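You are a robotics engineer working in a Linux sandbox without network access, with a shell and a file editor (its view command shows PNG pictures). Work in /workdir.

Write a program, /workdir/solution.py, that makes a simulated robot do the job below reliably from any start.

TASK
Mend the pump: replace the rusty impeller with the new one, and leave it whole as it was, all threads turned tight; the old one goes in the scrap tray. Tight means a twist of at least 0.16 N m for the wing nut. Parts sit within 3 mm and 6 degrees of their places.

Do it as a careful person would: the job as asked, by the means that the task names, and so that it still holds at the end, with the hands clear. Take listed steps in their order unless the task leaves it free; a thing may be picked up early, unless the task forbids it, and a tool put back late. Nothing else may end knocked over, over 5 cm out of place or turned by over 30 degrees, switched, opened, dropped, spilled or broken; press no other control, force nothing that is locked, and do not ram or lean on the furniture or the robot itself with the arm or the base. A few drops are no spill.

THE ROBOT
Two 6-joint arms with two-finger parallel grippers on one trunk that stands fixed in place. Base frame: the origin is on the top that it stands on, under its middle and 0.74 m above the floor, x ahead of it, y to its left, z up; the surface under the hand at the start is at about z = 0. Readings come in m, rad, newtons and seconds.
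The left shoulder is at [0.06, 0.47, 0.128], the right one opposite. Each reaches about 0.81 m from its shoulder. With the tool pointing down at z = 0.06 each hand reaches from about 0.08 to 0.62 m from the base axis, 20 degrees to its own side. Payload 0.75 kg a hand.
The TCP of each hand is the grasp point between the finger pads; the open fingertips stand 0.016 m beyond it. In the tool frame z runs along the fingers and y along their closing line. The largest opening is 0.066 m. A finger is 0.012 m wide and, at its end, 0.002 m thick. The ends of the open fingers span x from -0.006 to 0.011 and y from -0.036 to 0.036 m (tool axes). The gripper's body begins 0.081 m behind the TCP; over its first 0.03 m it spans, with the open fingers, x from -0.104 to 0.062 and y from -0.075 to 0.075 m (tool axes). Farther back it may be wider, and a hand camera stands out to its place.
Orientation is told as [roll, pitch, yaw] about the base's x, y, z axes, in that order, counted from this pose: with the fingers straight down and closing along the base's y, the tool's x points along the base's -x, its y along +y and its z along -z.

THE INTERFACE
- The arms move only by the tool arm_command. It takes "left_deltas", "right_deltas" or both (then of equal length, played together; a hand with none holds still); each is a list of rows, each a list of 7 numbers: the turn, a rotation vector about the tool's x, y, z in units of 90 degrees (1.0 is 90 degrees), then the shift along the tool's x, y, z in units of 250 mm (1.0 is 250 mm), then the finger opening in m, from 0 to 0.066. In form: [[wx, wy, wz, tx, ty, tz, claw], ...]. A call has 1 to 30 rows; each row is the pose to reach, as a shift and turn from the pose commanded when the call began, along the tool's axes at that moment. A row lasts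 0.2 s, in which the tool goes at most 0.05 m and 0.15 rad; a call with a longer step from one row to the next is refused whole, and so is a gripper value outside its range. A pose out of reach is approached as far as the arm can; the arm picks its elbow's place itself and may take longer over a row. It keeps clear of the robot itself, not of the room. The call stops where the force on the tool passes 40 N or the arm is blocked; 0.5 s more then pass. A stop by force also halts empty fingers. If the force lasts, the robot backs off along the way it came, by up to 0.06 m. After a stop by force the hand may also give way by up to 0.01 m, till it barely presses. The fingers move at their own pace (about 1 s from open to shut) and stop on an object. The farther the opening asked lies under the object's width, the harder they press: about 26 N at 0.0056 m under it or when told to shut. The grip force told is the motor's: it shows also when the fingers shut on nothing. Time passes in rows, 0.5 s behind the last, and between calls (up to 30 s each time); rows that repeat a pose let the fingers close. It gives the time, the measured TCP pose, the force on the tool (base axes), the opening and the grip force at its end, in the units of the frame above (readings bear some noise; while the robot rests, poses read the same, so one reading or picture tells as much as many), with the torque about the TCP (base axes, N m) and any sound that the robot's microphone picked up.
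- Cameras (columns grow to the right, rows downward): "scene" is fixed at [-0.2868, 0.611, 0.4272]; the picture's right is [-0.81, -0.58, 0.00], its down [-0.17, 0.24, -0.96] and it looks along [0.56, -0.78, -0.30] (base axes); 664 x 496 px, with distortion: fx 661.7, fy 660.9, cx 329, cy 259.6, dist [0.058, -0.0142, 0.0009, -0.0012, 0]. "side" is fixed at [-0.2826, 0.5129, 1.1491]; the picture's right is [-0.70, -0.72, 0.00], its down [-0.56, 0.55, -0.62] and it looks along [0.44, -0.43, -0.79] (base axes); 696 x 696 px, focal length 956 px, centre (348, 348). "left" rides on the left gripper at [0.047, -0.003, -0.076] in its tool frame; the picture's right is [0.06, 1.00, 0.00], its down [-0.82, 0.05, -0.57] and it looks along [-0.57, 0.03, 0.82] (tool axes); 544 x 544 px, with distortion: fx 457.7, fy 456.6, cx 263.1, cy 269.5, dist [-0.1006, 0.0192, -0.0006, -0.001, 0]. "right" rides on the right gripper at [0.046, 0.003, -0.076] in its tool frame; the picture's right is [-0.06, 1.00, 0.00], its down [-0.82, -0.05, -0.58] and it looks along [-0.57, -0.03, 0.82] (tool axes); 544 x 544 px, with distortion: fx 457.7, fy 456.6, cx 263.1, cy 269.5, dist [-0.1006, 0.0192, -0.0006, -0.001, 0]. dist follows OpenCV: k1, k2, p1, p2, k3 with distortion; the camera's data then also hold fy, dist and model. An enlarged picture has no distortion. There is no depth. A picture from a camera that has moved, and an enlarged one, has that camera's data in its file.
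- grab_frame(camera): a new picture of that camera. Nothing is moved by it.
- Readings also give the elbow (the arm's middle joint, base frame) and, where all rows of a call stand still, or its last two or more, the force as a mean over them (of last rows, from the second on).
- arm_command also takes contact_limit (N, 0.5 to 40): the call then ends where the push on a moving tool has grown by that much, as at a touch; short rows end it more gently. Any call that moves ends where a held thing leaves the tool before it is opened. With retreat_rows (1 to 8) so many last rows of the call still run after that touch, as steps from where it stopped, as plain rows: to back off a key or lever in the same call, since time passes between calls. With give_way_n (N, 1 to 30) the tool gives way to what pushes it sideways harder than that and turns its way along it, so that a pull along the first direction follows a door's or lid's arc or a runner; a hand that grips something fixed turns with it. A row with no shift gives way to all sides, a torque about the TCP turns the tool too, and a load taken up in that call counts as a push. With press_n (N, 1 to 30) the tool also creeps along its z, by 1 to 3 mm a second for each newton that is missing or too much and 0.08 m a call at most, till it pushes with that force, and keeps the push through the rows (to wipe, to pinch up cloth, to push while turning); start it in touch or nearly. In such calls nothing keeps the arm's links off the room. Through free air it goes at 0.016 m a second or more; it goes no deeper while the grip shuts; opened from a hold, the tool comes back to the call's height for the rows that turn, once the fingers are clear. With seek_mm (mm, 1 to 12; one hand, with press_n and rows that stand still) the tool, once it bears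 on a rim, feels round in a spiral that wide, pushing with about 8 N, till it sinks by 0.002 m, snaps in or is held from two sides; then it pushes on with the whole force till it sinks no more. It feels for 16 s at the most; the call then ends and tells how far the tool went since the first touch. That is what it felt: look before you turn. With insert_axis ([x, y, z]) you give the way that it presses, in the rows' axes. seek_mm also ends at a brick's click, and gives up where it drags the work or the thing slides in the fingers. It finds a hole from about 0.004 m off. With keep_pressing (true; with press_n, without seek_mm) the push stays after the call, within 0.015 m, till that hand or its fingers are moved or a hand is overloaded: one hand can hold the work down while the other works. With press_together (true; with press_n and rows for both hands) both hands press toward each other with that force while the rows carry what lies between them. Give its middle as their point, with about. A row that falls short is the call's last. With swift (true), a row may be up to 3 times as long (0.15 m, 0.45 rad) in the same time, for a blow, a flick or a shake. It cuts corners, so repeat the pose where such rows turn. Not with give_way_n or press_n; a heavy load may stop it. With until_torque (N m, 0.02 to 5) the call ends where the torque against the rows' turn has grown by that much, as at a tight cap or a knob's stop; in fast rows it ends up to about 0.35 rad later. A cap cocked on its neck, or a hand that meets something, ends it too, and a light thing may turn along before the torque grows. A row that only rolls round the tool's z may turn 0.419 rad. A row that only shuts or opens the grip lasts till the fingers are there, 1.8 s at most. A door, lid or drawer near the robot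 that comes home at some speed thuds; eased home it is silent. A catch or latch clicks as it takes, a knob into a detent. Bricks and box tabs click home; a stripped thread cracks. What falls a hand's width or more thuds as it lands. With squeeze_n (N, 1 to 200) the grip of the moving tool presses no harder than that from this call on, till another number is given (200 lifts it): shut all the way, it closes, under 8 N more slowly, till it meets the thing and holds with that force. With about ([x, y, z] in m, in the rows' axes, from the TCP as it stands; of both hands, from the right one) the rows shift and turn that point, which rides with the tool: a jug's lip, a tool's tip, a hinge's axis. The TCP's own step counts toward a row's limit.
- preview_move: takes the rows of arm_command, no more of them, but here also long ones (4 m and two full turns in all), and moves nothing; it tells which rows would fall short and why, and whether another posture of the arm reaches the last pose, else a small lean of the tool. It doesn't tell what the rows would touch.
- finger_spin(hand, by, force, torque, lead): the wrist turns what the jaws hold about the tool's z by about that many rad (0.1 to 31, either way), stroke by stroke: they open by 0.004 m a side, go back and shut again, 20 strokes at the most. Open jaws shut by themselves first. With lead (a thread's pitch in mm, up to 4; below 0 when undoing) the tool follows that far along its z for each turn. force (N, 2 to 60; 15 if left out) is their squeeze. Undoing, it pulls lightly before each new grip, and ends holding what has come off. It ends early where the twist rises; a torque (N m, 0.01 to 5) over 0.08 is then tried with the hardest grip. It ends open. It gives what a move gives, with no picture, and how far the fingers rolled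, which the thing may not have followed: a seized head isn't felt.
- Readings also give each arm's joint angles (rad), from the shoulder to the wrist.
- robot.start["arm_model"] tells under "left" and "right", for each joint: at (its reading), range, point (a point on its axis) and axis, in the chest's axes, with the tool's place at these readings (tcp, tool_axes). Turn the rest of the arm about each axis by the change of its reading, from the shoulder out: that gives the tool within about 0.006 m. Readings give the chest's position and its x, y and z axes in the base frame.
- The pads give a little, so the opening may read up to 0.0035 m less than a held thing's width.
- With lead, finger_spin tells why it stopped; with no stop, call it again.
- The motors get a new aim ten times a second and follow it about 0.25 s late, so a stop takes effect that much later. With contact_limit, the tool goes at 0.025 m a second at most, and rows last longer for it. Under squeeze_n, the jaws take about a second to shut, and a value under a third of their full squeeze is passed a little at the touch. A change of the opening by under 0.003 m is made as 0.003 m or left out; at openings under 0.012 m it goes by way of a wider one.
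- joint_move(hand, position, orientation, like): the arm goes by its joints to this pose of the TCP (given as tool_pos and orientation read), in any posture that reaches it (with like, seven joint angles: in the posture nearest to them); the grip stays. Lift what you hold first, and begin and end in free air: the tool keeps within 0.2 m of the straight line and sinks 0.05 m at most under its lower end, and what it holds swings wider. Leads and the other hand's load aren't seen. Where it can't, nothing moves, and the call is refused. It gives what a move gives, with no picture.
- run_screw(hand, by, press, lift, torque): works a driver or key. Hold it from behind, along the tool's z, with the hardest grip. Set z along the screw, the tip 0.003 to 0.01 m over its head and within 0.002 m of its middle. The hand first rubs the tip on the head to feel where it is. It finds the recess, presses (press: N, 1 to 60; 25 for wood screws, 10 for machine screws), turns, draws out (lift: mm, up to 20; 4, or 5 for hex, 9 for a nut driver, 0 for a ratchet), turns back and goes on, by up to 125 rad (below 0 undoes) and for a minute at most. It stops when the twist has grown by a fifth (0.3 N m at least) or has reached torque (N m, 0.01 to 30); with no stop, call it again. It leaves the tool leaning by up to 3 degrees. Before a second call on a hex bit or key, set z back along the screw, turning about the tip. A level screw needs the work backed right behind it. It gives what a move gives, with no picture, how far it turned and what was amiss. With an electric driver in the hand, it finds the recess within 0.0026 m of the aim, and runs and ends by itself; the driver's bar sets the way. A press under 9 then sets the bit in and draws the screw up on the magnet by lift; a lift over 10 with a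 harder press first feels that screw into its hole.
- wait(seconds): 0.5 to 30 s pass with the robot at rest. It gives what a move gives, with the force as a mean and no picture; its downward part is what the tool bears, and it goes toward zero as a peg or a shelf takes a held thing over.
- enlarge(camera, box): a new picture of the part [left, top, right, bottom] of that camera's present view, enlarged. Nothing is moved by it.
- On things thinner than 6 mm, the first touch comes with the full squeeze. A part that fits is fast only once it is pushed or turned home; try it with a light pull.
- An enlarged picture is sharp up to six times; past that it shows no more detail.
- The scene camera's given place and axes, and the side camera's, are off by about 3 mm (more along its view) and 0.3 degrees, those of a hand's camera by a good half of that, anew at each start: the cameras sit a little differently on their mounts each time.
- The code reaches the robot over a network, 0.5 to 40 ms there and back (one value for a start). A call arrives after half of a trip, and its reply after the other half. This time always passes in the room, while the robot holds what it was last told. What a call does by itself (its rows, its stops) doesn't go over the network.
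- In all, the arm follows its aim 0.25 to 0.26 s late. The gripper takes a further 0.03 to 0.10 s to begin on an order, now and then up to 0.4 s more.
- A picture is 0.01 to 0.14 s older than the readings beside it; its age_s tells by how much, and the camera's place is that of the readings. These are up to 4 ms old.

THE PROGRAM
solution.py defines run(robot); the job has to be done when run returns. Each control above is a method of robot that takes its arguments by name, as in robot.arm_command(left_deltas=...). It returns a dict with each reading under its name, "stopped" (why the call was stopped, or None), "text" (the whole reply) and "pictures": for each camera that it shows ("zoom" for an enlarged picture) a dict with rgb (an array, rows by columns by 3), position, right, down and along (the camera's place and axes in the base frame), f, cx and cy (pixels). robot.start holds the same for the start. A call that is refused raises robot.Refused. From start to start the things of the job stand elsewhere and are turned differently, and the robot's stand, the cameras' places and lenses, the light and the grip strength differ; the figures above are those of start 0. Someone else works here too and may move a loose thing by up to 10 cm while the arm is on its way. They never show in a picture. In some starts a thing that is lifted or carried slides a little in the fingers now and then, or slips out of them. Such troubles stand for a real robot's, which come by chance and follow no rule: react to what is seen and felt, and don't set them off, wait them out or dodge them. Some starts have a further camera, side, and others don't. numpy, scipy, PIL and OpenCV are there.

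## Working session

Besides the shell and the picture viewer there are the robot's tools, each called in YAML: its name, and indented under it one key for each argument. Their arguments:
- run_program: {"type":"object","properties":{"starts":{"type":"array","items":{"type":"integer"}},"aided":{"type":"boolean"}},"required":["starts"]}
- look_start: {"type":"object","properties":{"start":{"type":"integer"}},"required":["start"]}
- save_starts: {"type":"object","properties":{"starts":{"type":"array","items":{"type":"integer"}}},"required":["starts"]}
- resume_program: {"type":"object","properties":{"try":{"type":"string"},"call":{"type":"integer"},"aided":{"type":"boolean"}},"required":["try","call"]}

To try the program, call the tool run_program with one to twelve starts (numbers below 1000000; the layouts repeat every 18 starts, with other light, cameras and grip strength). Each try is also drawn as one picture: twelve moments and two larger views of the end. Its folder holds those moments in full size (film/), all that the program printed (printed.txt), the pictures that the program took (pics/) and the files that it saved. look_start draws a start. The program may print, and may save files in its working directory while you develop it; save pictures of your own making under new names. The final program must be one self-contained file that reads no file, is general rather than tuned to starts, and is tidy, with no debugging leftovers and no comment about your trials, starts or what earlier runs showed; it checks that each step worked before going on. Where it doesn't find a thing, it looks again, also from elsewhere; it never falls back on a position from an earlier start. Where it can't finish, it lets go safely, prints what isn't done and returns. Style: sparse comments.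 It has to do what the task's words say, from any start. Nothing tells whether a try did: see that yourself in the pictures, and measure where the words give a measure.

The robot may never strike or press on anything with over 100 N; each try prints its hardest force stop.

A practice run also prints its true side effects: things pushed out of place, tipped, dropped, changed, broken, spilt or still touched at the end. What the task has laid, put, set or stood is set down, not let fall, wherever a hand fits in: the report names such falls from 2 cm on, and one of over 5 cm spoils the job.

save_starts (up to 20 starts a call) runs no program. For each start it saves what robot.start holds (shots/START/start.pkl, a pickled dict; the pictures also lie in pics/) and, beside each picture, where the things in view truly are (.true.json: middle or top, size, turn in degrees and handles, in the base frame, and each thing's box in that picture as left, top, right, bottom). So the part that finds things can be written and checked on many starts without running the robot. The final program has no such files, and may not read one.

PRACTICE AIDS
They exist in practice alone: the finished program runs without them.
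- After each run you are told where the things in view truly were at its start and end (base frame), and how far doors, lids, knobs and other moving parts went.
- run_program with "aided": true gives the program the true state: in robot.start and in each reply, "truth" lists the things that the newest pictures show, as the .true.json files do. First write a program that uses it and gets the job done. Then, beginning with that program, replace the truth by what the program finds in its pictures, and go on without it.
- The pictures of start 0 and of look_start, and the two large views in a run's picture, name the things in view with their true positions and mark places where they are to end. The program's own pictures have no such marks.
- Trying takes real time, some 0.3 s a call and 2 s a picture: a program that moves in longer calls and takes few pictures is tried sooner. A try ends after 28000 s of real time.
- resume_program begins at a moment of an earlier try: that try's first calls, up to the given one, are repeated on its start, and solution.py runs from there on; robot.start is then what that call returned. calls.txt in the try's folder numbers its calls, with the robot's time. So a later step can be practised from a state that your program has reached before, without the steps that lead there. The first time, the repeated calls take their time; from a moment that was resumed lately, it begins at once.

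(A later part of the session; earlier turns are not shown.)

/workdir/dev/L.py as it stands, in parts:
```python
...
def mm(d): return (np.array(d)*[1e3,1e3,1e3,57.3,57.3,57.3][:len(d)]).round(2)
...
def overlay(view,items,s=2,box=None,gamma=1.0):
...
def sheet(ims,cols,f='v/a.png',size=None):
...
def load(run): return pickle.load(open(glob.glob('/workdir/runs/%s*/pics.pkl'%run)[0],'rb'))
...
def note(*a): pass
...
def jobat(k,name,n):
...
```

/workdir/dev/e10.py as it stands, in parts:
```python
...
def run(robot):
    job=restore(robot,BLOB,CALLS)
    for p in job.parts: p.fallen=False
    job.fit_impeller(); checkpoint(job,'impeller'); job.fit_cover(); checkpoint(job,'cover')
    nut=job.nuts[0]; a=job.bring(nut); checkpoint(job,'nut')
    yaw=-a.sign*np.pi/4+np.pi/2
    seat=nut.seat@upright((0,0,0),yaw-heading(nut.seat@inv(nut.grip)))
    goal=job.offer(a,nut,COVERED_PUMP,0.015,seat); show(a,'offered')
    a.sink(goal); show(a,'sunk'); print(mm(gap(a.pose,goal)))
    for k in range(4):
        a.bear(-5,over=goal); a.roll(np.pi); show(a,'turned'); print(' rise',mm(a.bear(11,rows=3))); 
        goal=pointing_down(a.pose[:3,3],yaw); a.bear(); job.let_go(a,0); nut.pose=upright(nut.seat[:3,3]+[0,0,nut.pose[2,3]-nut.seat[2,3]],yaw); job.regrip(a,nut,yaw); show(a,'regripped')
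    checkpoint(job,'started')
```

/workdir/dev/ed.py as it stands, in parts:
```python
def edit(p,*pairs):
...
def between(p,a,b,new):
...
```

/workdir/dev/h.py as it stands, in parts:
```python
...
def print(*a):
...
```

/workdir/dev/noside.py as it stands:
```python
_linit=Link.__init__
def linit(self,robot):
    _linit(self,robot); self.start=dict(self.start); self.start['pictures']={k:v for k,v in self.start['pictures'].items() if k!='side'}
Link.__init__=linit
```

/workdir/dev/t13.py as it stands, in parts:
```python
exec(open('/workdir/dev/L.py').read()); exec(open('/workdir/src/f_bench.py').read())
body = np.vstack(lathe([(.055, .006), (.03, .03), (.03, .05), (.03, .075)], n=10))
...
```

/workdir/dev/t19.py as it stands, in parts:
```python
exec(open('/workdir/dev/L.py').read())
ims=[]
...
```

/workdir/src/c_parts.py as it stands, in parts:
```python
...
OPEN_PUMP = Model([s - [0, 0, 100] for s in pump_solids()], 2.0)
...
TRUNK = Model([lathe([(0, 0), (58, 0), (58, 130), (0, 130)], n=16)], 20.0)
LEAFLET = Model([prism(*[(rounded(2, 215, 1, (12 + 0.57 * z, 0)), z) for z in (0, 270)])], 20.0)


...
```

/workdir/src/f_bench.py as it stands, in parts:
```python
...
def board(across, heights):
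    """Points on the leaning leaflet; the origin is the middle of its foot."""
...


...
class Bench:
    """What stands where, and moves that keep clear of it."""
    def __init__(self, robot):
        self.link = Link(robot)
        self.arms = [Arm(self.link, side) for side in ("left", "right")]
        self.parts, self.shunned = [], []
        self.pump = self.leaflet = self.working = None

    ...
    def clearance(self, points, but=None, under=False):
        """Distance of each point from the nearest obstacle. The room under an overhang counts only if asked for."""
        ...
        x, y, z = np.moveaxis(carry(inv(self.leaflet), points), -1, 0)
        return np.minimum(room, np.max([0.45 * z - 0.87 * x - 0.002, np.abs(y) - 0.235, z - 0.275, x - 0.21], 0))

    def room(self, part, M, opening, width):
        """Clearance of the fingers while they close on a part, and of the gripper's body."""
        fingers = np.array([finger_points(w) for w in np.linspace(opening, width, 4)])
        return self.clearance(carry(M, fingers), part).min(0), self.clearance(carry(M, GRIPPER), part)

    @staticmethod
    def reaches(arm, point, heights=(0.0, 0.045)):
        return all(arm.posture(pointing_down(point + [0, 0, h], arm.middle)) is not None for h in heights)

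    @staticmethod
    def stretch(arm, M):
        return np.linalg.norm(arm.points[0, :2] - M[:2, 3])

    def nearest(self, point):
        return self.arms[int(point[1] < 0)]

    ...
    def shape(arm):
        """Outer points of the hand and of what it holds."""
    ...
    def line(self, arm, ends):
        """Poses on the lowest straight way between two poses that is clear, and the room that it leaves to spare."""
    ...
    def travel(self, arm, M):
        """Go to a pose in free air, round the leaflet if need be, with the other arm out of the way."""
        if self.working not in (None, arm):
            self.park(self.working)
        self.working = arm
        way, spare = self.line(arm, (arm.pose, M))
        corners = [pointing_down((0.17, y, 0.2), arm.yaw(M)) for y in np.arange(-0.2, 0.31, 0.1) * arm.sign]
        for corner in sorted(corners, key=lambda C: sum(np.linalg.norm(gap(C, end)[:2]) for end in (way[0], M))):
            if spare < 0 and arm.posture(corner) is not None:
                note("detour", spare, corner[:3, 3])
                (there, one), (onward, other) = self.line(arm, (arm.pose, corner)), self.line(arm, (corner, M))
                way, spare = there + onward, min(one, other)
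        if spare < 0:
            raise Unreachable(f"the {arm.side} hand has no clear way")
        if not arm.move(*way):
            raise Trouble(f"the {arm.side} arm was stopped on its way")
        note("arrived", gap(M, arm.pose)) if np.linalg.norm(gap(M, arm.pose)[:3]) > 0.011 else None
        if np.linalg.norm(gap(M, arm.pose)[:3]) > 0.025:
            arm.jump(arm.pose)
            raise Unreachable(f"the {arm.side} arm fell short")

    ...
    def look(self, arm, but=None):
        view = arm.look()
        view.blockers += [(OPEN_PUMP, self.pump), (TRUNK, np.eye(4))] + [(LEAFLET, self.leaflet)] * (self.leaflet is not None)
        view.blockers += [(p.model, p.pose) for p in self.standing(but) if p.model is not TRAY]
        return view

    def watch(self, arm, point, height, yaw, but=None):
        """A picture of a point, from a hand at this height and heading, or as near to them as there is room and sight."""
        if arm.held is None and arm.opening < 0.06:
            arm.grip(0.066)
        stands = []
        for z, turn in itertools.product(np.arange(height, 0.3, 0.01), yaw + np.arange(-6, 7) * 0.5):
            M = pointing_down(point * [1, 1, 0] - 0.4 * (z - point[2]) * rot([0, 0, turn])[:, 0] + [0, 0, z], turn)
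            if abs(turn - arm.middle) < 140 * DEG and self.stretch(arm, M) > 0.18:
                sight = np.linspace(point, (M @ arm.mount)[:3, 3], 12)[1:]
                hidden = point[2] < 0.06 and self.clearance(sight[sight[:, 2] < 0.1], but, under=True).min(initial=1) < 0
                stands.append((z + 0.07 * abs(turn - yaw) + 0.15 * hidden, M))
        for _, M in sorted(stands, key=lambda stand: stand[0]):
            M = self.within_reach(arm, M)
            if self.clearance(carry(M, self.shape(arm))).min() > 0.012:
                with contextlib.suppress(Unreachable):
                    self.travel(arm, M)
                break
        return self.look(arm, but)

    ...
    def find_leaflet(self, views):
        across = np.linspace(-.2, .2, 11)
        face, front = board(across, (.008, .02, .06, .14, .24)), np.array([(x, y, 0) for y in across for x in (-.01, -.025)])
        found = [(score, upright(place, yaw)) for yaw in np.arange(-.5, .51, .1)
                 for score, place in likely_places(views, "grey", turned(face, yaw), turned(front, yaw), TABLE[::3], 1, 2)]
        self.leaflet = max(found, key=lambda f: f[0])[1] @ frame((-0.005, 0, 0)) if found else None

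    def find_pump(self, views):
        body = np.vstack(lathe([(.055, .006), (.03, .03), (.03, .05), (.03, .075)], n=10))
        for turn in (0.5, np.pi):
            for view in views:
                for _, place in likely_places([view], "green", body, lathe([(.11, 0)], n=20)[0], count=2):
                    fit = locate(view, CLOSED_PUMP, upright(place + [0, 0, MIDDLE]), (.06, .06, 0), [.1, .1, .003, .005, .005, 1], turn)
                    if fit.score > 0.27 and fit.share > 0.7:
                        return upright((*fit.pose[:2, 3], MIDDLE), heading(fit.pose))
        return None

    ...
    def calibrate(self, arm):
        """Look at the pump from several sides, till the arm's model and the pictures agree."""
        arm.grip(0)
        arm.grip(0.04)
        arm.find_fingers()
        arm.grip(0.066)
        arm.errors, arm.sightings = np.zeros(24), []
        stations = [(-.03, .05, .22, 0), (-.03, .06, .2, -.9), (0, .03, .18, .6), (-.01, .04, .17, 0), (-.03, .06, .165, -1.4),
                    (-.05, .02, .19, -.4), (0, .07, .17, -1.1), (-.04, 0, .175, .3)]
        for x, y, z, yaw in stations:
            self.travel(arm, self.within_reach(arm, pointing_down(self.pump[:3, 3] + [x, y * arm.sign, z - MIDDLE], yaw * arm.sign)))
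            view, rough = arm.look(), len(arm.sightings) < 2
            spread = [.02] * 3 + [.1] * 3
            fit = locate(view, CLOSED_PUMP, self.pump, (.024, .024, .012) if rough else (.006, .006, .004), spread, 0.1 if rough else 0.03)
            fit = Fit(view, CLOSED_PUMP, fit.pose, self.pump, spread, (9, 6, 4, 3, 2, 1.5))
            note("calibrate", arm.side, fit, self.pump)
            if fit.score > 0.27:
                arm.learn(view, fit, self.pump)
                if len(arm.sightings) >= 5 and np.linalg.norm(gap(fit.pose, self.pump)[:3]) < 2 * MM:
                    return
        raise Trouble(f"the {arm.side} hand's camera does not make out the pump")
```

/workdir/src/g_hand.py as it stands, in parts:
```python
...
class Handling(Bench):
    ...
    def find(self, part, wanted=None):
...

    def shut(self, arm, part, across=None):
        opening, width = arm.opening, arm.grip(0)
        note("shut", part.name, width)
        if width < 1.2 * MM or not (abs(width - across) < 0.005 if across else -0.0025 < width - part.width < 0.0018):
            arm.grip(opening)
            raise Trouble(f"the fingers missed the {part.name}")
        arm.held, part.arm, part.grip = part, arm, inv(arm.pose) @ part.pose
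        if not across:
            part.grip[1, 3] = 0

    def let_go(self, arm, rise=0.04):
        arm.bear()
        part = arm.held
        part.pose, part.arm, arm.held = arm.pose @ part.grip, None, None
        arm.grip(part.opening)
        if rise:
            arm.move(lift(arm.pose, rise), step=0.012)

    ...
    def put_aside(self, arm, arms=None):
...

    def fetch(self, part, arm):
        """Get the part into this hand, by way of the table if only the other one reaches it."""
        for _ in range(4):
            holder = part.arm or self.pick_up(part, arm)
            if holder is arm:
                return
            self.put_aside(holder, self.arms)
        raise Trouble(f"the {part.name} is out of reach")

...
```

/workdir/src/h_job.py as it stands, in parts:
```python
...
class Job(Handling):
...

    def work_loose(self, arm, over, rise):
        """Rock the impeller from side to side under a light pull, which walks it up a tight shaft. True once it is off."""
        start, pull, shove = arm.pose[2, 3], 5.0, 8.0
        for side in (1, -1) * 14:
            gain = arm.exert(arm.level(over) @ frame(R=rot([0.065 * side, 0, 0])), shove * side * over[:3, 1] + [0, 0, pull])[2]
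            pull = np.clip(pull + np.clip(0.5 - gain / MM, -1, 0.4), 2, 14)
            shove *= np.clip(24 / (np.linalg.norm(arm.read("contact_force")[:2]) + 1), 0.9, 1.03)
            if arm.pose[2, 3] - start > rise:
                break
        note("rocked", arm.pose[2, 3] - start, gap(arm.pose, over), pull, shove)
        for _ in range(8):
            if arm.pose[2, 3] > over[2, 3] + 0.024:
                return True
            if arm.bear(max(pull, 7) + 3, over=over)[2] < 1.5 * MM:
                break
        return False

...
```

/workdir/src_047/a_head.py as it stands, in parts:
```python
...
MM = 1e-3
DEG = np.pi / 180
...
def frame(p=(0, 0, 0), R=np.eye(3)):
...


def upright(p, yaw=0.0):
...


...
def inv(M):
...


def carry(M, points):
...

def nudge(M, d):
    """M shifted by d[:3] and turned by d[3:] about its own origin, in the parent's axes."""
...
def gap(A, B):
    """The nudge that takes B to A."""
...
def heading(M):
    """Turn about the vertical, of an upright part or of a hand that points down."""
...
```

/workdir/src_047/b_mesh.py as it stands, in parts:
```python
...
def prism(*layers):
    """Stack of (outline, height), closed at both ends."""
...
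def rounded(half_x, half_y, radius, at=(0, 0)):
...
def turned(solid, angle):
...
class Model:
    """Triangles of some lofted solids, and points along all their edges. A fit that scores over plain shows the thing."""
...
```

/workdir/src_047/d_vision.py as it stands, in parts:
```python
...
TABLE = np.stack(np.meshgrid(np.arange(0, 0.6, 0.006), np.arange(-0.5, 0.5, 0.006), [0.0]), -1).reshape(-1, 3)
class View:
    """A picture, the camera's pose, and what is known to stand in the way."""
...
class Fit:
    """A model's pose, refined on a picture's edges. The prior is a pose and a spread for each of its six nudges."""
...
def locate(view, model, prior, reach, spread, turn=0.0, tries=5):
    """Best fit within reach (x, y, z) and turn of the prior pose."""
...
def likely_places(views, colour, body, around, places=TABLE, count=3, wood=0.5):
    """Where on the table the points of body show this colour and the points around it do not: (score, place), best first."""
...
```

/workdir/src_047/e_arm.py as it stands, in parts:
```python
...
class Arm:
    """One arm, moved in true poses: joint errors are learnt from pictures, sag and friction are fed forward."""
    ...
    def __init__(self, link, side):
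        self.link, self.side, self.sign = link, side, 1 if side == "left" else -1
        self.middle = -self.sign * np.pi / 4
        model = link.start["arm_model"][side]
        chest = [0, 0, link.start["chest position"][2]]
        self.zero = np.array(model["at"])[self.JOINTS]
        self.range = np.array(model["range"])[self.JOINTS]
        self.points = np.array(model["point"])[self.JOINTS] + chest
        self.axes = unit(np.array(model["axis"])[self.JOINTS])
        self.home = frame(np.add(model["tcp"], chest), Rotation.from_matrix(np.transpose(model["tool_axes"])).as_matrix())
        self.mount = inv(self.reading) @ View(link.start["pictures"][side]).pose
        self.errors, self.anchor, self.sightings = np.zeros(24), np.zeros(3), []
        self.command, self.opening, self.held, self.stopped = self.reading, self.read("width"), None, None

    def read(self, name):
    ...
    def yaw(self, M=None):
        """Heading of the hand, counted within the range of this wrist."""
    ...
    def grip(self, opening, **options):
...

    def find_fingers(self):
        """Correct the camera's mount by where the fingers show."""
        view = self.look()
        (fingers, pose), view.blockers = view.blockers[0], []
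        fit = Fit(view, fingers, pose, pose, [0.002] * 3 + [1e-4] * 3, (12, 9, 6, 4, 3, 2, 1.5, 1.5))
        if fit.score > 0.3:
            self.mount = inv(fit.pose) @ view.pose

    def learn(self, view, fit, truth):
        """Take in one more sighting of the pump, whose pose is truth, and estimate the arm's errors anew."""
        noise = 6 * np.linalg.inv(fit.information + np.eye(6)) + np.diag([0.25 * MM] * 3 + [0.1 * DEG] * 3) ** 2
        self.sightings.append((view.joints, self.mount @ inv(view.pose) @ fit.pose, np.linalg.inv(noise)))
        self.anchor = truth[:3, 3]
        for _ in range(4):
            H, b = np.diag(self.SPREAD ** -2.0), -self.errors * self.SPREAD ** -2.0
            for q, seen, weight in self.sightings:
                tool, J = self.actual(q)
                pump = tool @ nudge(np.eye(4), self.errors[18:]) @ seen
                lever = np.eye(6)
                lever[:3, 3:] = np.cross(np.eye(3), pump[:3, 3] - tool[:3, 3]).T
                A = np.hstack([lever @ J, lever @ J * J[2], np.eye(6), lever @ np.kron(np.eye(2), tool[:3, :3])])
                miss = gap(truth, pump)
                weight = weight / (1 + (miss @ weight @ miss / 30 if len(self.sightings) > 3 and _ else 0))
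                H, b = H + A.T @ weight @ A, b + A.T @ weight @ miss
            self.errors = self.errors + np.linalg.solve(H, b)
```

```bash
cd /workdir && cat > /tmp/e.py <<'E'
exec(open('/workdir/dev/ed.py').read())
between('src/e_arm.py','    def find_fingers(','        self.anchor = truth','''    def find_fingers(self, view):
        """Correct the camera's place on the hand by where the fingers show, in this picture and the earlier ones."""
        fingers, pose = view.blockers.pop(0)
        fit = max((Fit(view, fingers, pose @ frame(z * Z), pose, [0.004] * 3 + [1e-4] * 3, (12, 9, 6, 4, 3, 2, 1.5, 1.5))
                   for z in (-0.004, 0, 0.004)), key=lambda f: f.score)
        note("fingers", fit.score, (inv(pose) @ fit.pose)[:3, 3])
        if fit.score > 0.35:
            self.lens_places.append((inv(fit.pose @ nudge(np.eye(4), self.errors[18:])) @ view.pose)[:3, 3])
            self.mount[:3, 3] = np.median(self.lens_places, 0)

    def learn(self, view, fit, truth):
        """Take in one more sighting of the pump, whose pose is truth, and estimate the arm's errors anew."""
        self.find_fingers(view)
        noise = 6 * np.linalg.inv(fit.information + np.eye(6)) + np.diag([0.25 * MM] * 3 + [0.1 * DEG] * 3) ** 2
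        self.sightings.append((view.joints, inv(view.pose) @ fit.pose, np.linalg.inv(noise)))
''')
edit('src/e_arm.py',
('''        self.errors, self.anchor, self.sightings = np.zeros(24), np.zeros(3), []
''','''        self.errors, self.anchor, self.sightings, self.lens_places = np.zeros(24), np.zeros(3), [], []
'''),
('''        for _ in range(4):
            H, b = np.diag''','''        for k in range(4):
            H, b = np.diag'''),
('''self.errors[18:]) @ seen
''','''self.errors[18:]) @ self.mount @ seen
'''),
('''len(self.sightings) > 3 and _ else''','''len(self.sightings) > 3 and k else'''))
edit('src/f_bench.py',
('''        arm.grip(0)
        arm.grip(0.04)
        arm.find_fingers()
        arm.grip(0.066)
''','''        arm.grip(0.066)
'''),
('''    def find_pump(self, views):
''','''    @staticmethod
    def find_pump(views):
'''))
edit('src/g_hand.py',
('''    def shut(self, arm, part, across=None):
''','''    @staticmethod
    def shut(arm, part, across=None):
'''),
('''    def let_go(self, arm, rise=0.04):
''','''    @staticmethod
    def let_go(arm, rise=0.04):
'''))
edit('src/h_job.py',
('''    def work_loose(self, arm, over, rise):
''','''    @staticmethod
    def work_loose(arm, over, rise):
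'''))
E
python3 /tmp/e.py; dev/g.sh 051_start53 300 620 "DROP|While|detour|arrived|STOP|last look|shut cover|plan|drag|inspect scrap" | cut -c1-120 | head -50
```

```text
[305] shut cover 0.0290
[307] detour -0.0123 [170 100 200]
[307] detour -0.0096 [170 200 200]
[307] detour -0.0007 [170 300 200]
[308] DROP cover [2900 22600 157400]
While trying to take off the cover: the cover slipped out of the fingers
[321] plan 2.1524 left 0.0070 0.0210 [0.5 -0.2 -0.9] 29.9999
[325] last look cover 0.35 0.76 | mid [92.1 5.4 -88.6] lean 118 tilt 13 z 126
[333] shut cover 0.0000
While trying to take off the cover: the fingers missed the cover
[341] plan 1.6168 left 0.0310 0.0450 [0.2 -0.1 -1 ] 4.4289
[346] last look cover 0.40 0.63 | mid [-0.1 1.4 0.1] lean 17 tilt 16 z 26
[350] shut cover 0.0290
[351] detour -0.0405 [170 100 200]
[351] detour -0.0559 [170 200 200]
[351] detour -0.0413 [170 300 200]
[351] detour -0.0150 [170 0 200]
While trying to take off the cover: the left hand has no clear way
[363] last look cover 0.41 0.73 | true [-1.6 1.8 0.1 -0.1 0.1 0.2] tilt 0
[369] shut cover 0.0293
[439] DROP rusty impeller [-28900 181400 165100]
While trying to put the rusty impeller in the scrap tray: the rusty impeller slipped out of the fingers
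[446] inspect scrap tray 0.38 0.98 | true [-1.4 -0.5 0.6 -0 0 -0.2] tilt 0
[458] plan 0.2930 left 0.0180 0.0320 [0 -0 -1] 0.0001
[463] last look rusty impeller 0.32 1.00 | true [-0.6 0.6 0.9 0.4 -0.2 0.5] tilt 0
[467] detour -0.0037 [170 300 200]
[480] last look rusty impeller 0.31 0.96 | true [-1 1.5 0.1 -0 0 0.7] tilt 0
[486] detour -0.0063 [170 300 200]
[486] detour -0.0046 [170 200 200]
[486] detour -0.0086 [170 100 200]
[486] detour -0.0175 [170 0 200]
[487] inspect scrap tray 0.00 0.00 | true [-1.4 -0.5 0 0 0 76 ] tilt 0
[487] detour -0.0063 [170 300 200]
[487] detour -0.0075 [170 200 200]
[487] detour -0.0086 [170 100 200]
[487] detour -0.0183 [170 0 200]
[488] detour -0.0041 [170 300 200]
[488] detour -0.0052 [170 200 200]
[488] detour -0.0087 [170 100 200]
[488] detour -0.0169 [170 0 200]
[489] detour -0.0087 [170 200 200]
[489] detour -0.0087 [170 300 200]
[489] detour -0.0082 [170 100 200]
[489] detour -0.0156 [170 0 200]
[490] detour -0.0020 [170 300 200]
[490] detour -0.0041 [170 200 200]
[490] detour -0.0086 [170 100 200]
[490] detour -0.0156 [170 0 200]
[491] detour -0.0083 [170 300 200]
[491] detour -0.0082 [170 200 200]
```

```bash
cd /workdir && cat > /tmp/q.py <<'E'
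exec(open('/workdir/dev/L.py').read())
L,k=load('051_start53'); print([(n,v[0]) for n,v in k['states'].items()])
class Stop(Exception): pass
def tr(s,arm,M):
    print('travel',arm.side,mm(arm.pose[:3,3]),round(arm.yaw()/DEG),'->',mm(M[:3,3]),round(arm.yaw(M)/DEG)); way,spare=s.line(arm,(arm.pose,M)); print(spare)
    sh=s.shape(arm)
    for A,B in ((way[0],way[1]),(way[1],way[2])):
      for u in np.linspace(0,1,4):
        W=nudge(A,gap(B,A)*u); c=s.clearance(carry(W,sh)); print(mm(W[:3,3]).round(),round(c.min()*1e3),mm(sh[c.argmin()]).round(),mm(carry(W,sh[c.argmin()])).round())
    raise Stop
Job.travel=tr; Arm.grip=lambda s,w:0
job=jobat(k,'s4',307); a=job.arms[0]; l=[l for l in L if l['n']==307][0]; p=job.cover; a.held=p; p.arm=a; p.seated=False; p.grip=l['held'][1]
print('leaflet',mm(job.leaflet[:3,3]),heading(job.leaflet)/DEG,'pump',mm(job.pump[:3,3]))
try: job.put_aside(a)
except Stop: pass
job=jobat(k,'s5',486); a=job.arms[0]; l=[l for l in L if l['n']==486][0]; p=job.old; a.held=p; p.arm=a; p.seated=False; p.grip=l['held'][1]
try: job.find(job.tray,a)
except Stop: pass
E
python3 /tmp/q.py
```

```text
[('s0', 31), ('s1', 35), ('s2', 38), ('t129', 129), ('t144', 144), ('s3', 189), ('s4', 297), ('t310', 310), ('t334', 334), ('t351', 351), ('s5', 378), ('t441', 441), ('t503', 503), ('s6', 520), ('s7', 593), ('s8', 627), ('s9', 771), ('s10', 895), ('s11', 913), ('s12', 931), ('s13', 937)]
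leaflet [277.02 118.5    0.  ] -5.729577951308237 pump [158.88  43.07 100.  ]
travel left [159.13  42.38 153.84] -45 -> [390.07 448.02  54.52] -15
-0.012360474733880173
[159.  42. 200.] 50 [ 11. -68.  30.] [103.   2. 170.]
[198. 110. 200.] 56 [-31. -62.  30.] [182.  43. 170.]
[236. 178. 200.] 56 [-31. -62.  30.] [226. 109. 170.]
[275. 245. 200.] 30 [-68.  11.  30.] [339. 220. 170.]
[275. 245. 200.] 30 [-68.  11.  30.] [339. 220. 170.]
[313. 313. 200.] 1 [-68.  11.  30.] [380. 294. 170.]
[352. 380. 200.] -12 [-62. -32.  30.] [399. 330. 170.]
[390. 448. 200.] 34 [-30. -75. -68.] [400. 368. 268.]
travel left [452.4  416.39  47.46] 75 -> [119.05 288.53 140.38] -15
-0.006223243618429186
[452. 416. 198.] 9 [ 65. -35. -66.] [469. 345. 264.]
[397. 395. 198.] -6 [ 30. -75. -68.] [447. 331. 266.]
[341. 374. 198.] 17 [-30. -75. -68.] [416. 342. 266.]
[286. 352. 198.] 40 [-120.  -35.  -88.] [408. 382. 286.]
[286. 352. 198.] 40 [-120.  -35.  -88.] [408. 382. 286.]
[230. 331. 198.] 77 [-120.  -35.  -88.] [355. 328. 286.]
[175. 310. 198.] 59 [16. 22. 28.] [158. 332. 170.]
[119. 289. 198.] 53 [16. 22. 28.] [109. 314. 170.]
```

```bash
cd /workdir && cat > /tmp/q.py <<'E'
exec(open('/workdir/dev/L.py').read())
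from multiprocessing import Pool
def f(s):
    st=pickle.load(open('shots/%d/start.pkl'%s,'rb'))
    T=[x for f in glob.glob('shots/%d/pics/*.true.json'%s) for x in json.load(open(f))['things'] if 'leaf' in x['name']][0]
    V,tp={n:View(st['pictures'][n]) for n in st['pictures']},upright(np.array(T['centre'])*[1,1,0],(T['yaw']+90)*DEG)@frame((-0.0965,0,0))
    out=[]
    for var in range(4):
      for cams in (("side","scene","left","right"),("scene","left","right")):
        views=[V[c] for c in cams]
        across = np.linspace(-.2, .2, 11)
        face, front = board(across, (.008,.02,.06,.14,.24)), np.array([(x, y, 0) for y in across for x in (-.01,-.025)])
        if var>=1: face=np.vstack([face,board((-.203,.203),np.arange(.01,.26,.02))])
        if var==1: front=np.vstack([front,board((-.22,.22),np.arange(0,.14,.02))])
        if var>=2: front=np.vstack([front,board((-.22,.22),np.arange(0,.26,.02))])
        found = [(score, upright(place, yaw)) for yaw in np.arange(-.5, .51, .1) for score, place in likely_places(views, "grey", turned(face, yaw), turned(front, yaw), TABLE[::3], 1, 2)]
        M=max(found, key=lambda f: f[0])[1]
        if var==3:
            near=TABLE[np.linalg.norm(TABLE-M[:3,3],axis=1)<.05]
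            found = [(score, upright(place, yaw)) for yaw in heading(M)+np.arange(-.1, .11, .025) for score, place in likely_places(views, "grey", turned(face, yaw), turned(front, yaw), near, 1, 2)]
            M=max(found, key=lambda f: f[0])[1]
        d=inv(tp)@M; out.append([*(carry(d,[(0,-.2,0),(0,.2,0)])[:,0]*1e3),d[1,3]*1e3])
    return out
with Pool(8) as P: A=np.array(P.map(f,range(18)))
for i in range(A.shape[1]):
    E=A[:,i]; print(i//2,4-i%2,'x ends mean %.1f min %.0f max %.0f sd %.1f; y max %.0f sd %.0f'%(E[:,:2].mean(),E[:,:2].min(),E[:,:2].max(),E[:,:2].std(),np.abs(E[:,2]).max(),E[:,2].std()))
E
OMP_NUM_THREADS=1 python3 /tmp/q.py
```

```text
0 4 x ends mean 4.8 min -9 max 25 sd 8.5; y max 21 sd 8
0 3 x ends mean 3.6 min -33 max 34 sd 15.2; y max 49 sd 19
1 4 x ends mean 4.8 min -9 max 30 sd 8.6; y max 14 sd 7
1 3 x ends mean 7.7 min -18 max 33 sd 13.8; y max 32 sd 14
2 4 x ends mean 4.8 min -9 max 33 sd 9.4; y max 14 sd 7
2 3 x ends mean 8.3 min -14 max 33 sd 13.1; y max 32 sd 13
3 4 x ends mean 5.2 min -7 max 33 sd 8.8; y max 14 sd 5
3 3 x ends mean 8.2 min -13 max 33 sd 11.5; y max 26 sd 10
```

```bash
cd /workdir && cat > /tmp/q.py <<'E'
exec(open('/workdir/dev/L.py').read())
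from multiprocessing import Pool
LF=Model([prism(*[(rounded(1.5, 210, 0.5, (1.5 + 0.57 * z, 0)), z) for z in (0, 263)])], 6.0)
def f(s):
    st=pickle.load(open('shots/%d/start.pkl'%s,'rb'))
    T=[x for f in glob.glob('shots/%d/pics/*.true.json'%s) for x in json.load(open(f))['things'] if 'leaf' in x['name']][0]
    V,tp={n:View(st['pictures'][n]) for n in st['pictures']},upright(np.array(T['centre'])*[1,1,0],(T['yaw']+90)*DEG)@frame((-0.0965,0,0))
    out=[]
    for cams in (("side","scene","left","right"),("scene","left","right")):
        views=[V[c] for c in cams]; b=Bench.__new__(Bench); b.find_leaflet(views); t=time.time()
        fit=locate(views[0],LF,b.leaflet,(.04,.06,0),[.05,.05,.003,.004,.004,.2],0.15)
        d=inv(tp)@fit.pose; out.append([*(carry(d,[(0,-.2,0),(0,.2,0)])[:,0]*1e3),d[1,3]*1e3,fit.score*100,time.time()-t])
    return out,T['size'],cv2.resize(overlay(V['scene'],[(LF,fit.pose)],1),None,fx=.6,fy=.6)
with Pool(8) as P: R=P.map(f,range(18))
print(set(tuple(r[1]) for r in R)); print(np.array([np.ravel(r[0]) for r in R]).round(0)); sheet([r[2] for r in R[:8]],4)
E
OMP_NUM_THREADS=1 python3 /tmp/q.py
```

```text
{(0.42, 0.193, 0.265)}
[[  2.   5.  -7.  41.   0.   1.   8. -10.  46.   1.]
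 [  3.   8.  -4.  45.   1.   3.   8.  -0.  49.   1.]
 [  4.   6.  10.  38.   1.   4.  -2.  13.  50.   1.]
 [  2.  -0.   6.  48.   1.   8.  11.   8.  44.   0.]
 [ 11.   9.  13.  47.   1.   9.   1.   0.  48.   1.]
 [ -5.  -6.   0.  45.   1.   9.  13.  -4.  51.   1.]
 [ -2.  -0.   1.  59.   1.  -0.   5.  -6.  44.   1.]
 [  3.   5.  -7.  53.   1.   7.  15.  12.  31.   1.]
 [ -1.  -5.   4.  48.   0.   7.   3.   8.  62.   1.]
 [  2.  -3.  -4.  58.   1.   1.   3.   2.  55.   1.]
 [  3.   2.  -2.  61.   1.   1.   3.   0.  24.   0.]
 [  4.   5. -10.  37.   1.  14.  16.   9.  47.   0.]
 [ -2.  -3.  -2.  48.   1.  13.   7.  -6.  35.   0.]
 [ -4.  -2.   2.  67.   1.   2.   5.  -1.  51.   0.]
 [  4.   1.  -6.  44.   1.  17.  14.   2.  48.   0.]
 [ -1.  -5.   1.  50.   1.   7.   5.  -4.  27.   0.]
 [  1.   4.   3.  62.   0.   2.   9.  16.  67.   0.]
 [  9.   6.  -3.  46.   0.  13.  10.  -0.  42.   0.]]
```

```bash
cd /workdir && cat > /tmp/e.py <<'E'
exec(open('/workdir/dev/ed.py').read())
edit('src/c_parts.py',
('''LEAFLET = Model([prism(*[(rounded(2, 215, 1, (12 + 0.57 * z, 0)), z) for z in (0, 270)])], 20.0)
''','''LEAFLET = Model([prism(*[(rounded(1.5, 210, 0.5, (6.5 + 0.57 * z, 0)), z) for z in (0, 263)])], 6.0)
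'''))
edit('src/f_bench.py',
('''        self.leaflet = max(found, key=lambda f: f[0])[1] @ frame((-0.005, 0, 0)) if found else None
''','''        if found:
            rough = max(found, key=lambda f: f[0])[1] @ frame(-0.01 * X)
            fit = locate(views[0], LEAFLET, rough, (.04, .06, 0), [.05, .05, .003, .004, .004, .2], 0.15)
            self.leaflet = upright(fit.pose[:3, 3] * [1, 1, 0], heading(fit.pose)) if fit.score > 0.2 else rough
'''),
('''        view.blockers += [(OPEN_PUMP, self.pump), (TRUNK, np.eye(4))] + [(LEAFLET, self.leaflet)] * (self.leaflet is not None)
''','''        view.blockers += [(OPEN_PUMP, self.pump), (TRUNK, np.eye(4))]
        if self.leaflet is not None:
            view.blockers.append((LEAFLET, self.leaflet @ frame(0.005 * X)))
'''),
('''        self.parts, self.shunned = [], []
''','''        self.parts, self.shunned, self.leeway = [], [], 0.0
'''),
('''                way, spare = there + onward, min(one, other)
        if spare < 0:
            raise''','''                if min(one, other) > spare:
                    way, spare = there + onward, min(one, other)
        if spare < -self.leeway:
            self.leeway = min(self.leeway + 0.002, 0.012)  # the obstacles are drawn on the large side
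            raise'''))
E
python3 /tmp/e.py; cat > /tmp/q.py <<'E'
exec(open('/workdir/dev/L.py').read())
from multiprocessing import Pool
def f(s):
    st=pickle.load(open('shots/%d/start.pkl'%s,'rb'))
    T=[x for f in glob.glob('shots/%d/pics/*.true.json'%s) for x in json.load(open(f))['things'] if 'leaf' in x['name']][0]
    V,tp={n:View(st['pictures'][n]) for n in st['pictures']},upright(np.array(T['centre'])*[1,1,0],(T['yaw']+90)*DEG)@frame((-0.0965,0,0))
    out=[]
    for cams in (("side","scene","left","right"),("scene","left","right")):
        b=Bench.__new__(Bench); b.find_leaflet([V[c] for c in cams])
        d=inv(tp)@b.leaflet; out+=[*(carry(d,[(0,-.2,0),(0,.2,0)])[:,0]*1e3),d[1,3]*1e3]
    return out
with Pool(8) as P: R=np.array(P.map(f,range(18)))
print(R.min(0),R.max(0),R.mean(0))
E
OMP_NUM_THREADS=1 python3 /tmp/q.py; ./mk.sh dev/h.py dev/noside.py dev/full.py && python3 -c "import solution"; cp -r src src_052
```

```text
[ -9.597 -10.676 -10.506  -5.269  -6.953 -10.189] [ 5.553  4.013 12.808 11.9   11.21  15.854] [-3.121 -3.473 -0.213  1.423  2.296  2.108]
```

run_program:
  starts: [44,38,53,56,60,66,71,59]
  aided: true

```text
start 44: the program ran to its end; ended at 997 s after 798 calls; force stops 0; side effects: none; picture: runs/052_start44/film.png
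truly, at the start (base frame, m): new impeller middle [0.298, -0.086, 0.014], turned 179.0 degrees; pump cover middle [0.31, 0.047, 0.109], turned -90.0 degrees; wing nut middle [0.31, 0.105, 0.113], turned -90.0 degrees; wing nut middle [0.31, -0.011, 0.113], turned -90.0 degrees; rusty impeller middle [0.31, 0.047, 0.094], turned -90.0 degrees; scrap top [0.406, 0.245, 0.004], turned -117.0 degrees; scrap tray middle [0.406, 0.245, 0.014], turned -117.0 degrees; pump leaflet middle [0.602, 0.105, 0.133], turned -89.0 degrees
truly, at the end (base frame, m): new impeller middle [0.31, 0.047, 0.094], turned 150.0 degrees; pump cover middle [0.31, 0.047, 0.109], turned -90.0 degrees; wing nut middle [0.31, 0.105, 0.113], turned -72.0 degrees; wing nut middle [0.31, -0.011, 0.113], turned 45.0 degrees; rusty impeller middle [0.408, 0.243, 0.018], turned -152.0 degrees; scrap top [0.406, 0.245, 0.004], turned -117.0 degrees; scrap tray middle [0.406, 0.245, 0.014], turned -117.0 degrees
done 798 996.5

start 38: the program ran to its end; ended at 640 s after 456 calls; force stops 0; side effects: none; picture: runs/052_start38/film.png
truly, at the start (base frame, m): new impeller middle [0.282, -0.158, 0.014], turned 107.0 degrees; pump cover middle [0.26, -0.053, 0.109], turned -90.0 degrees; wing nut middle [0.26, 0.005, 0.113], turned -90.0 degrees; wing nut middle [0.26, -0.111, 0.113], turned -90.0 degrees; rusty impeller middle [0.26, -0.053, 0.094], turned -90.0 degrees; scrap top [0.171, 0.138, 0.004], turned -105.0 degrees; scrap tray middle [0.171, 0.138, 0.014], turned -105.0 degrees; pump leaflet middle [0.477, -0.063, 0.133], turned -101.0 degrees
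truly, at the end (base frame, m): new impeller middle [0.282, -0.158, 0.014], turned 107.0 degrees; pump cover middle [0.196, -0.274, 0.017], turned -119.0 degrees; wing nut middle [0.311, 0.101, 0.011], turned -115.0 degrees; wing nut middle [0.142, -0.166, 0.011], turned -103.0 degrees; rusty impeller middle [0.083, -0.021, 0.014], turned -62.0 degrees; scrap top [0.171, 0.138, 0.004], turned -105.0 degrees; scrap tray middle [0.171, 0.138, 0.014], turned -105.0 degrees; pump leaflet middle [0.477, -0.063, 0.133], turned -101.0 degrees
While trying to put the rusty impeller in the scrap tray: the rusty impeller is no longer where it was
While trying to put the rusty impeller in the scrap tray: the left hand has no clear way
While trying to put the rusty impeller in the scrap tray: the left hand has no clear way
While trying to put the rusty impeller in the scrap tray: the left hand has no clear way
While trying to put the rusty impeller in the scrap tray: the left hand has no clear way
While trying to put the rusty impeller in the scrap tray: the left hand has no clear way
While trying to put the rusty impeller in the scrap tray: the left arm fell short
While trying to put the rusty impeller in the scrap tray: the left arm fell short
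FAILED put the rusty impeller in the scrap tray

start 53: the program ran to its end; ended at 949 s after 752 calls; force stops 0; side effects: none; picture: runs/052_start53/film.png
truly, at the start (base frame, m): new impeller middle [0.202, -0.237, 0.014], turned -44.0 degrees; pump cover middle [0.16, 0.047, 0.109], turned -90.0 degrees; wing nut middle [0.16, 0.105, 0.113], turned -90.0 degrees; wing nut middle [0.16, -0.011, 0.113], turned -90.0 degrees; rusty impeller middle [0.16, 0.047, 0.094], turned -90.0 degrees; scrap top [0.164, 0.281, 0.004], turned -76.0 degrees; pump leaflet middle [0.383, 0.071, 0.133], turned -90.0 degrees; scrap tray middle [0.164, 0.281, 0.014], turned -76.0 degrees
truly, at the end (base frame, m): new impeller middle [0.16, 0.047, 0.094], turned -31.0 degrees; pump cover middle [0.16, 0.047, 0.109], turned -90.0 degrees; wing nut middle [0.16, 0.105, 0.113], turned -73.0 degrees; wing nut middle [0.16, -0.011, 0.113], turned 42.0 degrees; rusty impeller middle [0.164, 0.28, 0.018], turned -103.0 degrees; scrap top [0.164, 0.281, 0.004], turned -76.0 degrees; scrap tray middle [0.164, 0.281, 0.014], turned -76.0 degrees; pump leaflet middle [0.383, 0.071, 0.133], turned -90.0 degrees
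done 752 948.9

start 56: the program ran to its end; ended at 1053 s after 857 calls; force stops 0; side effects: none; picture: runs/052_start56/film.png
truly, at the start (base frame, m): new impeller middle [0.282, -0.158, 0.014], turned 107.0 degrees; pump cover middle [0.26, -0.053, 0.109], turned -90.0 degrees; wing nut middle [0.26, 0.005, 0.113], turned -90.0 degrees; wing nut middle [0.26, -0.111, 0.113], turned -90.0 degrees; rusty impeller middle [0.26, -0.053, 0.094], turned -90.0 degrees; scrap top [0.171, 0.138, 0.004], turned -105.0 degrees; pump leaflet middle [0.477, -0.063, 0.133], turned -101.0 degrees; scrap tray middle [0.171, 0.138, 0.014], turned -105.0 degrees
truly, at the end (base frame, m): new impeller middle [0.26, -0.053, 0.094], turned 30.0 degrees; pump cover middle [0.26, -0.053, 0.109], turned -90.0 degrees; wing nut middle [0.26, 0.005, 0.113], turned -74.0 degrees; wing nut middle [0.26, -0.111, 0.113], turned 40.0 degrees; rusty impeller middle [0.171, 0.135, 0.018], turned -106.0 degrees; scrap top [0.171, 0.138, 0.004], turned -105.0 degrees; scrap tray middle [0.171, 0.138, 0.014], turned -105.0 degrees; tool battery middle [0.28, 0.74, 0.168], turned -90.0 degrees; pump leaflet middle [0.477, -0.063, 0.133], turned -101.0 degrees
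While trying to screw on the left wing nut: the left wing nut is no longer where it was
done 857 1052.9

start 60: the program ran to its end; ended at 1048 s after 827 calls; force stops 0; side effects: none; picture: runs/052_start60/film.png
truly, at the start (base frame, m): new impeller middle [0.426, -0.166, 0.014], turned 174.0 degrees; pump cover middle [0.26, 0.047, 0.109], turned -90.0 degrees; wing nut middle [0.26, 0.105, 0.113], turned -90.0 degrees; wing nut middle [0.26, -0.011, 0.113], turned -90.0 degrees; rusty impeller middle [0.26, 0.047, 0.094], turned -90.0 degrees; scrap top [0.261, 0.18, 0.004], turned 156.0 degrees; pump leaflet middle [0.48, 0.173, 0.133], turned -81.0 degrees; scrap tray middle [0.261, 0.18, 0.014], turned 156.0 degrees
truly, at the end (base frame, m): new impeller middle [0.26, 0.047, 0.094], turned 149.0 degrees; pump cover middle [0.26, 0.047, 0.109], turned -90.0 degrees; wing nut middle [0.26, 0.105, 0.113], turned -71.0 degrees; wing nut middle [0.26, -0.011, 0.113], turned 40.0 degrees; rusty impeller middle [0.261, 0.177, 0.018], turned -114.0 degrees; scrap top [0.261, 0.18, 0.004], turned 156.0 degrees; scrap tray middle [0.261, 0.18, 0.014], turned 156.0 degrees; pump leaflet middle [0.48, 0.173, 0.133], turned -81.0 degrees
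done 827 1048.1

start 66: the program ran to its end; ended at 1032 s after 802 calls; force stops 0; side effects: none; picture: runs/052_start66/film.png
truly, at the start (base frame, m): new impeller middle [0.332, -0.186, 0.014], turned -106.0 degrees; pump cover middle [0.26, 0.047, 0.109], turned -90.0 degrees; wing nut middle [0.26, 0.105, 0.113], turned -90.0 degrees; wing nut middle [0.26, -0.011, 0.113], turned -90.0 degrees; rusty impeller middle [0.26, 0.047, 0.094], turned -90.0 degrees; scrap top [0.21, 0.21, 0.004], turned 153.0 degrees; pump leaflet middle [0.524, 0.171, 0.133], turned -80.0 degrees; scrap tray middle [0.21, 0.21, 0.014], turned 153.0 degrees
truly, at the end (base frame, m): new impeller middle [0.26, 0.047, 0.094], turned -150.0 degrees; pump cover middle [0.26, 0.047, 0.109], turned -90.0 degrees; wing nut middle [0.26, 0.105, 0.113], turned -64.0 degrees; wing nut middle [0.26, -0.011, 0.113], turned 35.0 degrees; rusty impeller middle [0.21, 0.211, 0.018], turned -83.0 degrees; scrap top [0.21, 0.21, 0.004], turned 153.0 degrees; scrap tray middle [0.21, 0.21, 0.014], turned 153.0 degrees; pump leaflet middle [0.524, 0.171, 0.133], turned -80.0 degrees
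done 802 1031.6

start 71: the program ran to its end; ended at 1003 s after 786 calls; force stops 0; side effects: none; picture: runs/052_start71/film.png
truly, at the start (base frame, m): new impeller middle [0.202, -0.237, 0.014], turned -44.0 degrees; pump cover middle [0.16, 0.047, 0.109], turned -90.0 degrees; wing nut middle [0.16, 0.105, 0.113], turned -90.0 degrees; wing nut middle [0.16, -0.011, 0.113], turned -90.0 degrees; rusty impeller middle [0.16, 0.047, 0.094], turned -90.0 degrees; scrap top [0.164, 0.281, 0.004], turned -76.0 degrees; pump leaflet middle [0.383, 0.071, 0.133], turned -90.0 degrees; scrap tray middle [0.164, 0.281, 0.014], turned -76.0 degrees
truly, at the end (base frame, m): new impeller middle [0.16, 0.047, 0.094], turned -31.0 degrees; pump cover middle [0.159, 0.047, 0.109], turned -90.0 degrees; wing nut middle [0.16, 0.105, 0.113], turned -72.0 degrees; wing nut middle [0.16, -0.011, 0.113], turned 43.0 degrees; rusty impeller middle [0.166, 0.278, 0.018], turned -104.0 degrees; scrap top [0.164, 0.281, 0.004], turned -76.0 degrees; scrap tray middle [0.164, 0.281, 0.014], turned -76.0 degrees; pump leaflet middle [0.383, 0.071, 0.133], turned -90.0 degrees
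done 786 1003.0

start 59: the program ran to its end; ended at 953 s after 719 calls; force stops 0; side effects: none; picture: runs/052_start59/film.png
truly, at the start (base frame, m): new impeller middle [0.275, -0.156, 0.014], turned -112.0 degrees; pump cover middle [0.31, -0.003, 0.109], turned -90.0 degrees; wing nut middle [0.31, 0.055, 0.113], turned -90.0 degrees; wing nut middle [0.31, -0.061, 0.113], turned -90.0 degrees; rusty impeller middle [0.31, -0.003, 0.094], turned -90.0 degrees; scrap top [0.356, 0.206, 0.004], turned -82.0 degrees; scrap tray middle [0.356, 0.206, 0.014], turned -82.0 degrees; pump leaflet middle [0.592, -0.075, 0.133], turned -79.0 degrees
truly, at the end (base frame, m): new impeller middle [0.31, -0.003, 0.094], turned -90.0 degrees; pump cover middle [0.31, -0.003, 0.109], turned -90.0 degrees; wing nut middle [0.31, 0.055, 0.113], turned -70.0 degrees; wing nut middle [0.31, -0.061, 0.113], turned 30.0 degrees; rusty impeller middle [0.356, 0.206, 0.018], turned -102.0 degrees; scrap top [0.356, 0.206, 0.004], turned -82.0 degrees; scrap tray middle [0.356, 0.206, 0.014], turned -82.0 degrees
done 719 952.6
```

```bash
cd /workdir && sed -n '/==== s5/,$p' runs/052_start38/notes.txt | grep -v detour | cut -c1-140 | tail -45; cat > /tmp/q.py <<'E'
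exec(open('/workdir/dev/L.py').read())
L,k=load('052_start38'); last=None
for l in L:
    c=[x['centre'] for x in l['truth'] if 'rusty' in x['name']]
    if c:
        if not last or np.linalg.norm(np.subtract(c[0],last[1]))>.004: print(last and last[0],l['n'],c[0])
        last=(l['n'],c[0])
E
python3 /tmp/q.py
```

```text
[386] inspect rusty impeller score 0.03 share 1.00 [-10.8  -9.5  -0.1  -0.   -0.    7.7] | true [ 38.2  13.4   0.1   0.   -0.  -20.3] tilt 0
[386] inspect rusty impeller score 0.30 share 0.85 [ 0.1  2.4 -0.3  0.  -0.  28.2] | true [ 0.2 -0.6 -0.3  0.   0.   0.2] tilt 0
[388] inspect rusty impeller score 0.35 share 0.95 [ 0.4  0.5  0.3  0.   0.  28. ] | true [ 0.6 -0.2  0.   0.   0.   0. ] tilt 0
[390] inspect rusty impeller score 0.36 share 0.95 [ 0.2 -0.   0.   0.   0.  28.2] | true [ 0.8 -0.2  0.   0.   0.   0.2] tilt 0
[390] room -0.0107
While trying to put the rusty impeller in the scrap tray: the left hand has no clear way
[391] ==== t391, t=514
[396] inspect scrap tray score 0.47 share 1.00 [ 0.2  0.4  0.1  0.   0.  75.4] | true [-0.5 -0.2  0.3 -0.1 -0.   0.4] tilt 0
[398] inspect rusty impeller score 0.35 share 0.95 [ -0.1  -0.    0.    0.    0.  -31.6] | true [ 0.6 -0.2  0.1  0.   0.   0.4] tilt 0
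[400] inspect rusty impeller score 0.35 share 0.95 [  0.1  -0.1   0.1   0.    0.  -31.8] | true [ 0.7 -0.3  0.2  0.   0.   0.2] tilt 0
[400] room -0.0107
While trying to put the rusty impeller in the scrap tray: the left hand has no clear way
[401] ==== t401, t=533
[406] inspect scrap tray score 0.47 share 1.00 [-0.1 -0.3  0.3  0.   0.  75.4] | true [-0.6 -0.5  0.6 -0.1 -0.   0.4] tilt 0
[408] inspect rusty impeller score 0.35 share 0.95 [ -0.1  -0.2  -0.    0.    0.  -31.9] | true [ 0.7 -0.5  0.2  0.   0.   0.1] tilt 0
[410] inspect rusty impeller score 0.36 share 0.95 [  0.1   0.2  -0.1   0.    0.  -31.8] | true [ 0.7 -0.3  0.   0.   0.   0.2] tilt 0
[410] room -0.0107
While trying to put the rusty impeller in the scrap tray: the left hand has no clear way
[411] ==== t411, t=551
[416] inspect scrap tray score 0.47 share 1.00 [-0.1  0.  -0.3  0.   0.1 75.4] | true [-0.7 -0.4  0.3 -0.1 -0.   0.4] tilt 0
[418] inspect rusty impeller score 0.35 share 0.95 [  0.2  -0.1   0.1   0.    0.  -31.7] | true [ 0.9 -0.4  0.1  0.   0.   0.3] tilt 0
[420] inspect rusty impeller score 0.35 share 0.95 [ -0.1   0.1   0.1  -0.    0.  -31.9] | true [ 0.8 -0.3  0.2 -0.   0.   0.1] tilt 0
[420] room -0.0107
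While trying to put the rusty impeller in the scrap tray: the left hand has no clear way
[421] ==== t421, t=570
[426] inspect scrap tray score 0.47 share 1.00 [ 0.3  0.   0.1  0.   0.  75.4] | true [-0.3 -0.4  0.4 -0.1 -0.   0.4] tilt 0
[428] inspect rusty impeller score 0.34 share 0.95 [ -0.1  -0.   -0.2   0.    0.  -31.8] | true [ 0.7 -0.3 -0.   0.   0.   0.2] tilt 0
[430] inspect rusty impeller score 0.35 share 0.95 [  0.1  -0.3   0.1   0.    0.  -31.8] | true [ 0.8 -0.6  0.1  0.   0.   0.2] tilt 0
[430] room -0.0108
While trying to put the rusty impeller in the scrap tray: the left hand has no clear way
[431] ==== t431, t=589
[436] inspect scrap tray score 0.47 share 1.00 [-0.3 -0.  -0.1  0.   0.  75.4] | true [-0.6 -0.4  0.2 -0.1 -0.   0.4] tilt 0
[438] inspect rusty impeller score 0.35 share 0.95 [  0.1   0.5  -0.    0.    0.  -31.9] | true [ 0.9 -0.1  0.1  0.   0.   0.1] tilt 0
[440] inspect rusty impeller score 0.36 share 0.95 [  0.   -0.2   0.1   0.    0.  -31.7] | true [ 0.9 -0.2  0.2  0.   0.   0.3] tilt 0
[440] room -0.0106
[442] arrived [ -1.    0.6 -83.    0.2   0.1  -0.1]
While trying to put the rusty impeller in the scrap tray: the left arm fell short
[443] ==== t443, t=613
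[449] inspect scrap tray score 0.47 share 1.00 [ 0.1 -0.   0.4  0.   0.  75.3] | true [-0.5 -0.4  0.6 -0.1 -0.   0.3] tilt 0
[451] inspect rusty impeller score 0.35 share 0.95 [ -0.3  -0.2  -0.    0.    0.  -31.9] | true [ 0.6 -0.4  0.2  0.   0.   0.1] tilt 0
[453] inspect rusty impeller score 0.35 share 0.95 [ -0.1   0.2   0.    0.    0.  -31.7] | true [ 0.5 -0.2  0.2  0.   0.   0.3] tilt 0
[453] room -0.0109
[455] arrived [ -0.9   1.1 -84.3   0.3  -0.1  -0.4]
While trying to put the rusty impeller in the scrap tray: the left arm fell short
FAILED put the rusty impeller in the scrap tray
None 5 [0.26, -0.053, 0.094]
255 363 [0.262, -0.052, 0.129]
363 365 [0.131, 0.002, 0.042]
365 374 [0.132, 0.002, 0.014]
374 379 [0.083, -0.021, 0.014]
```

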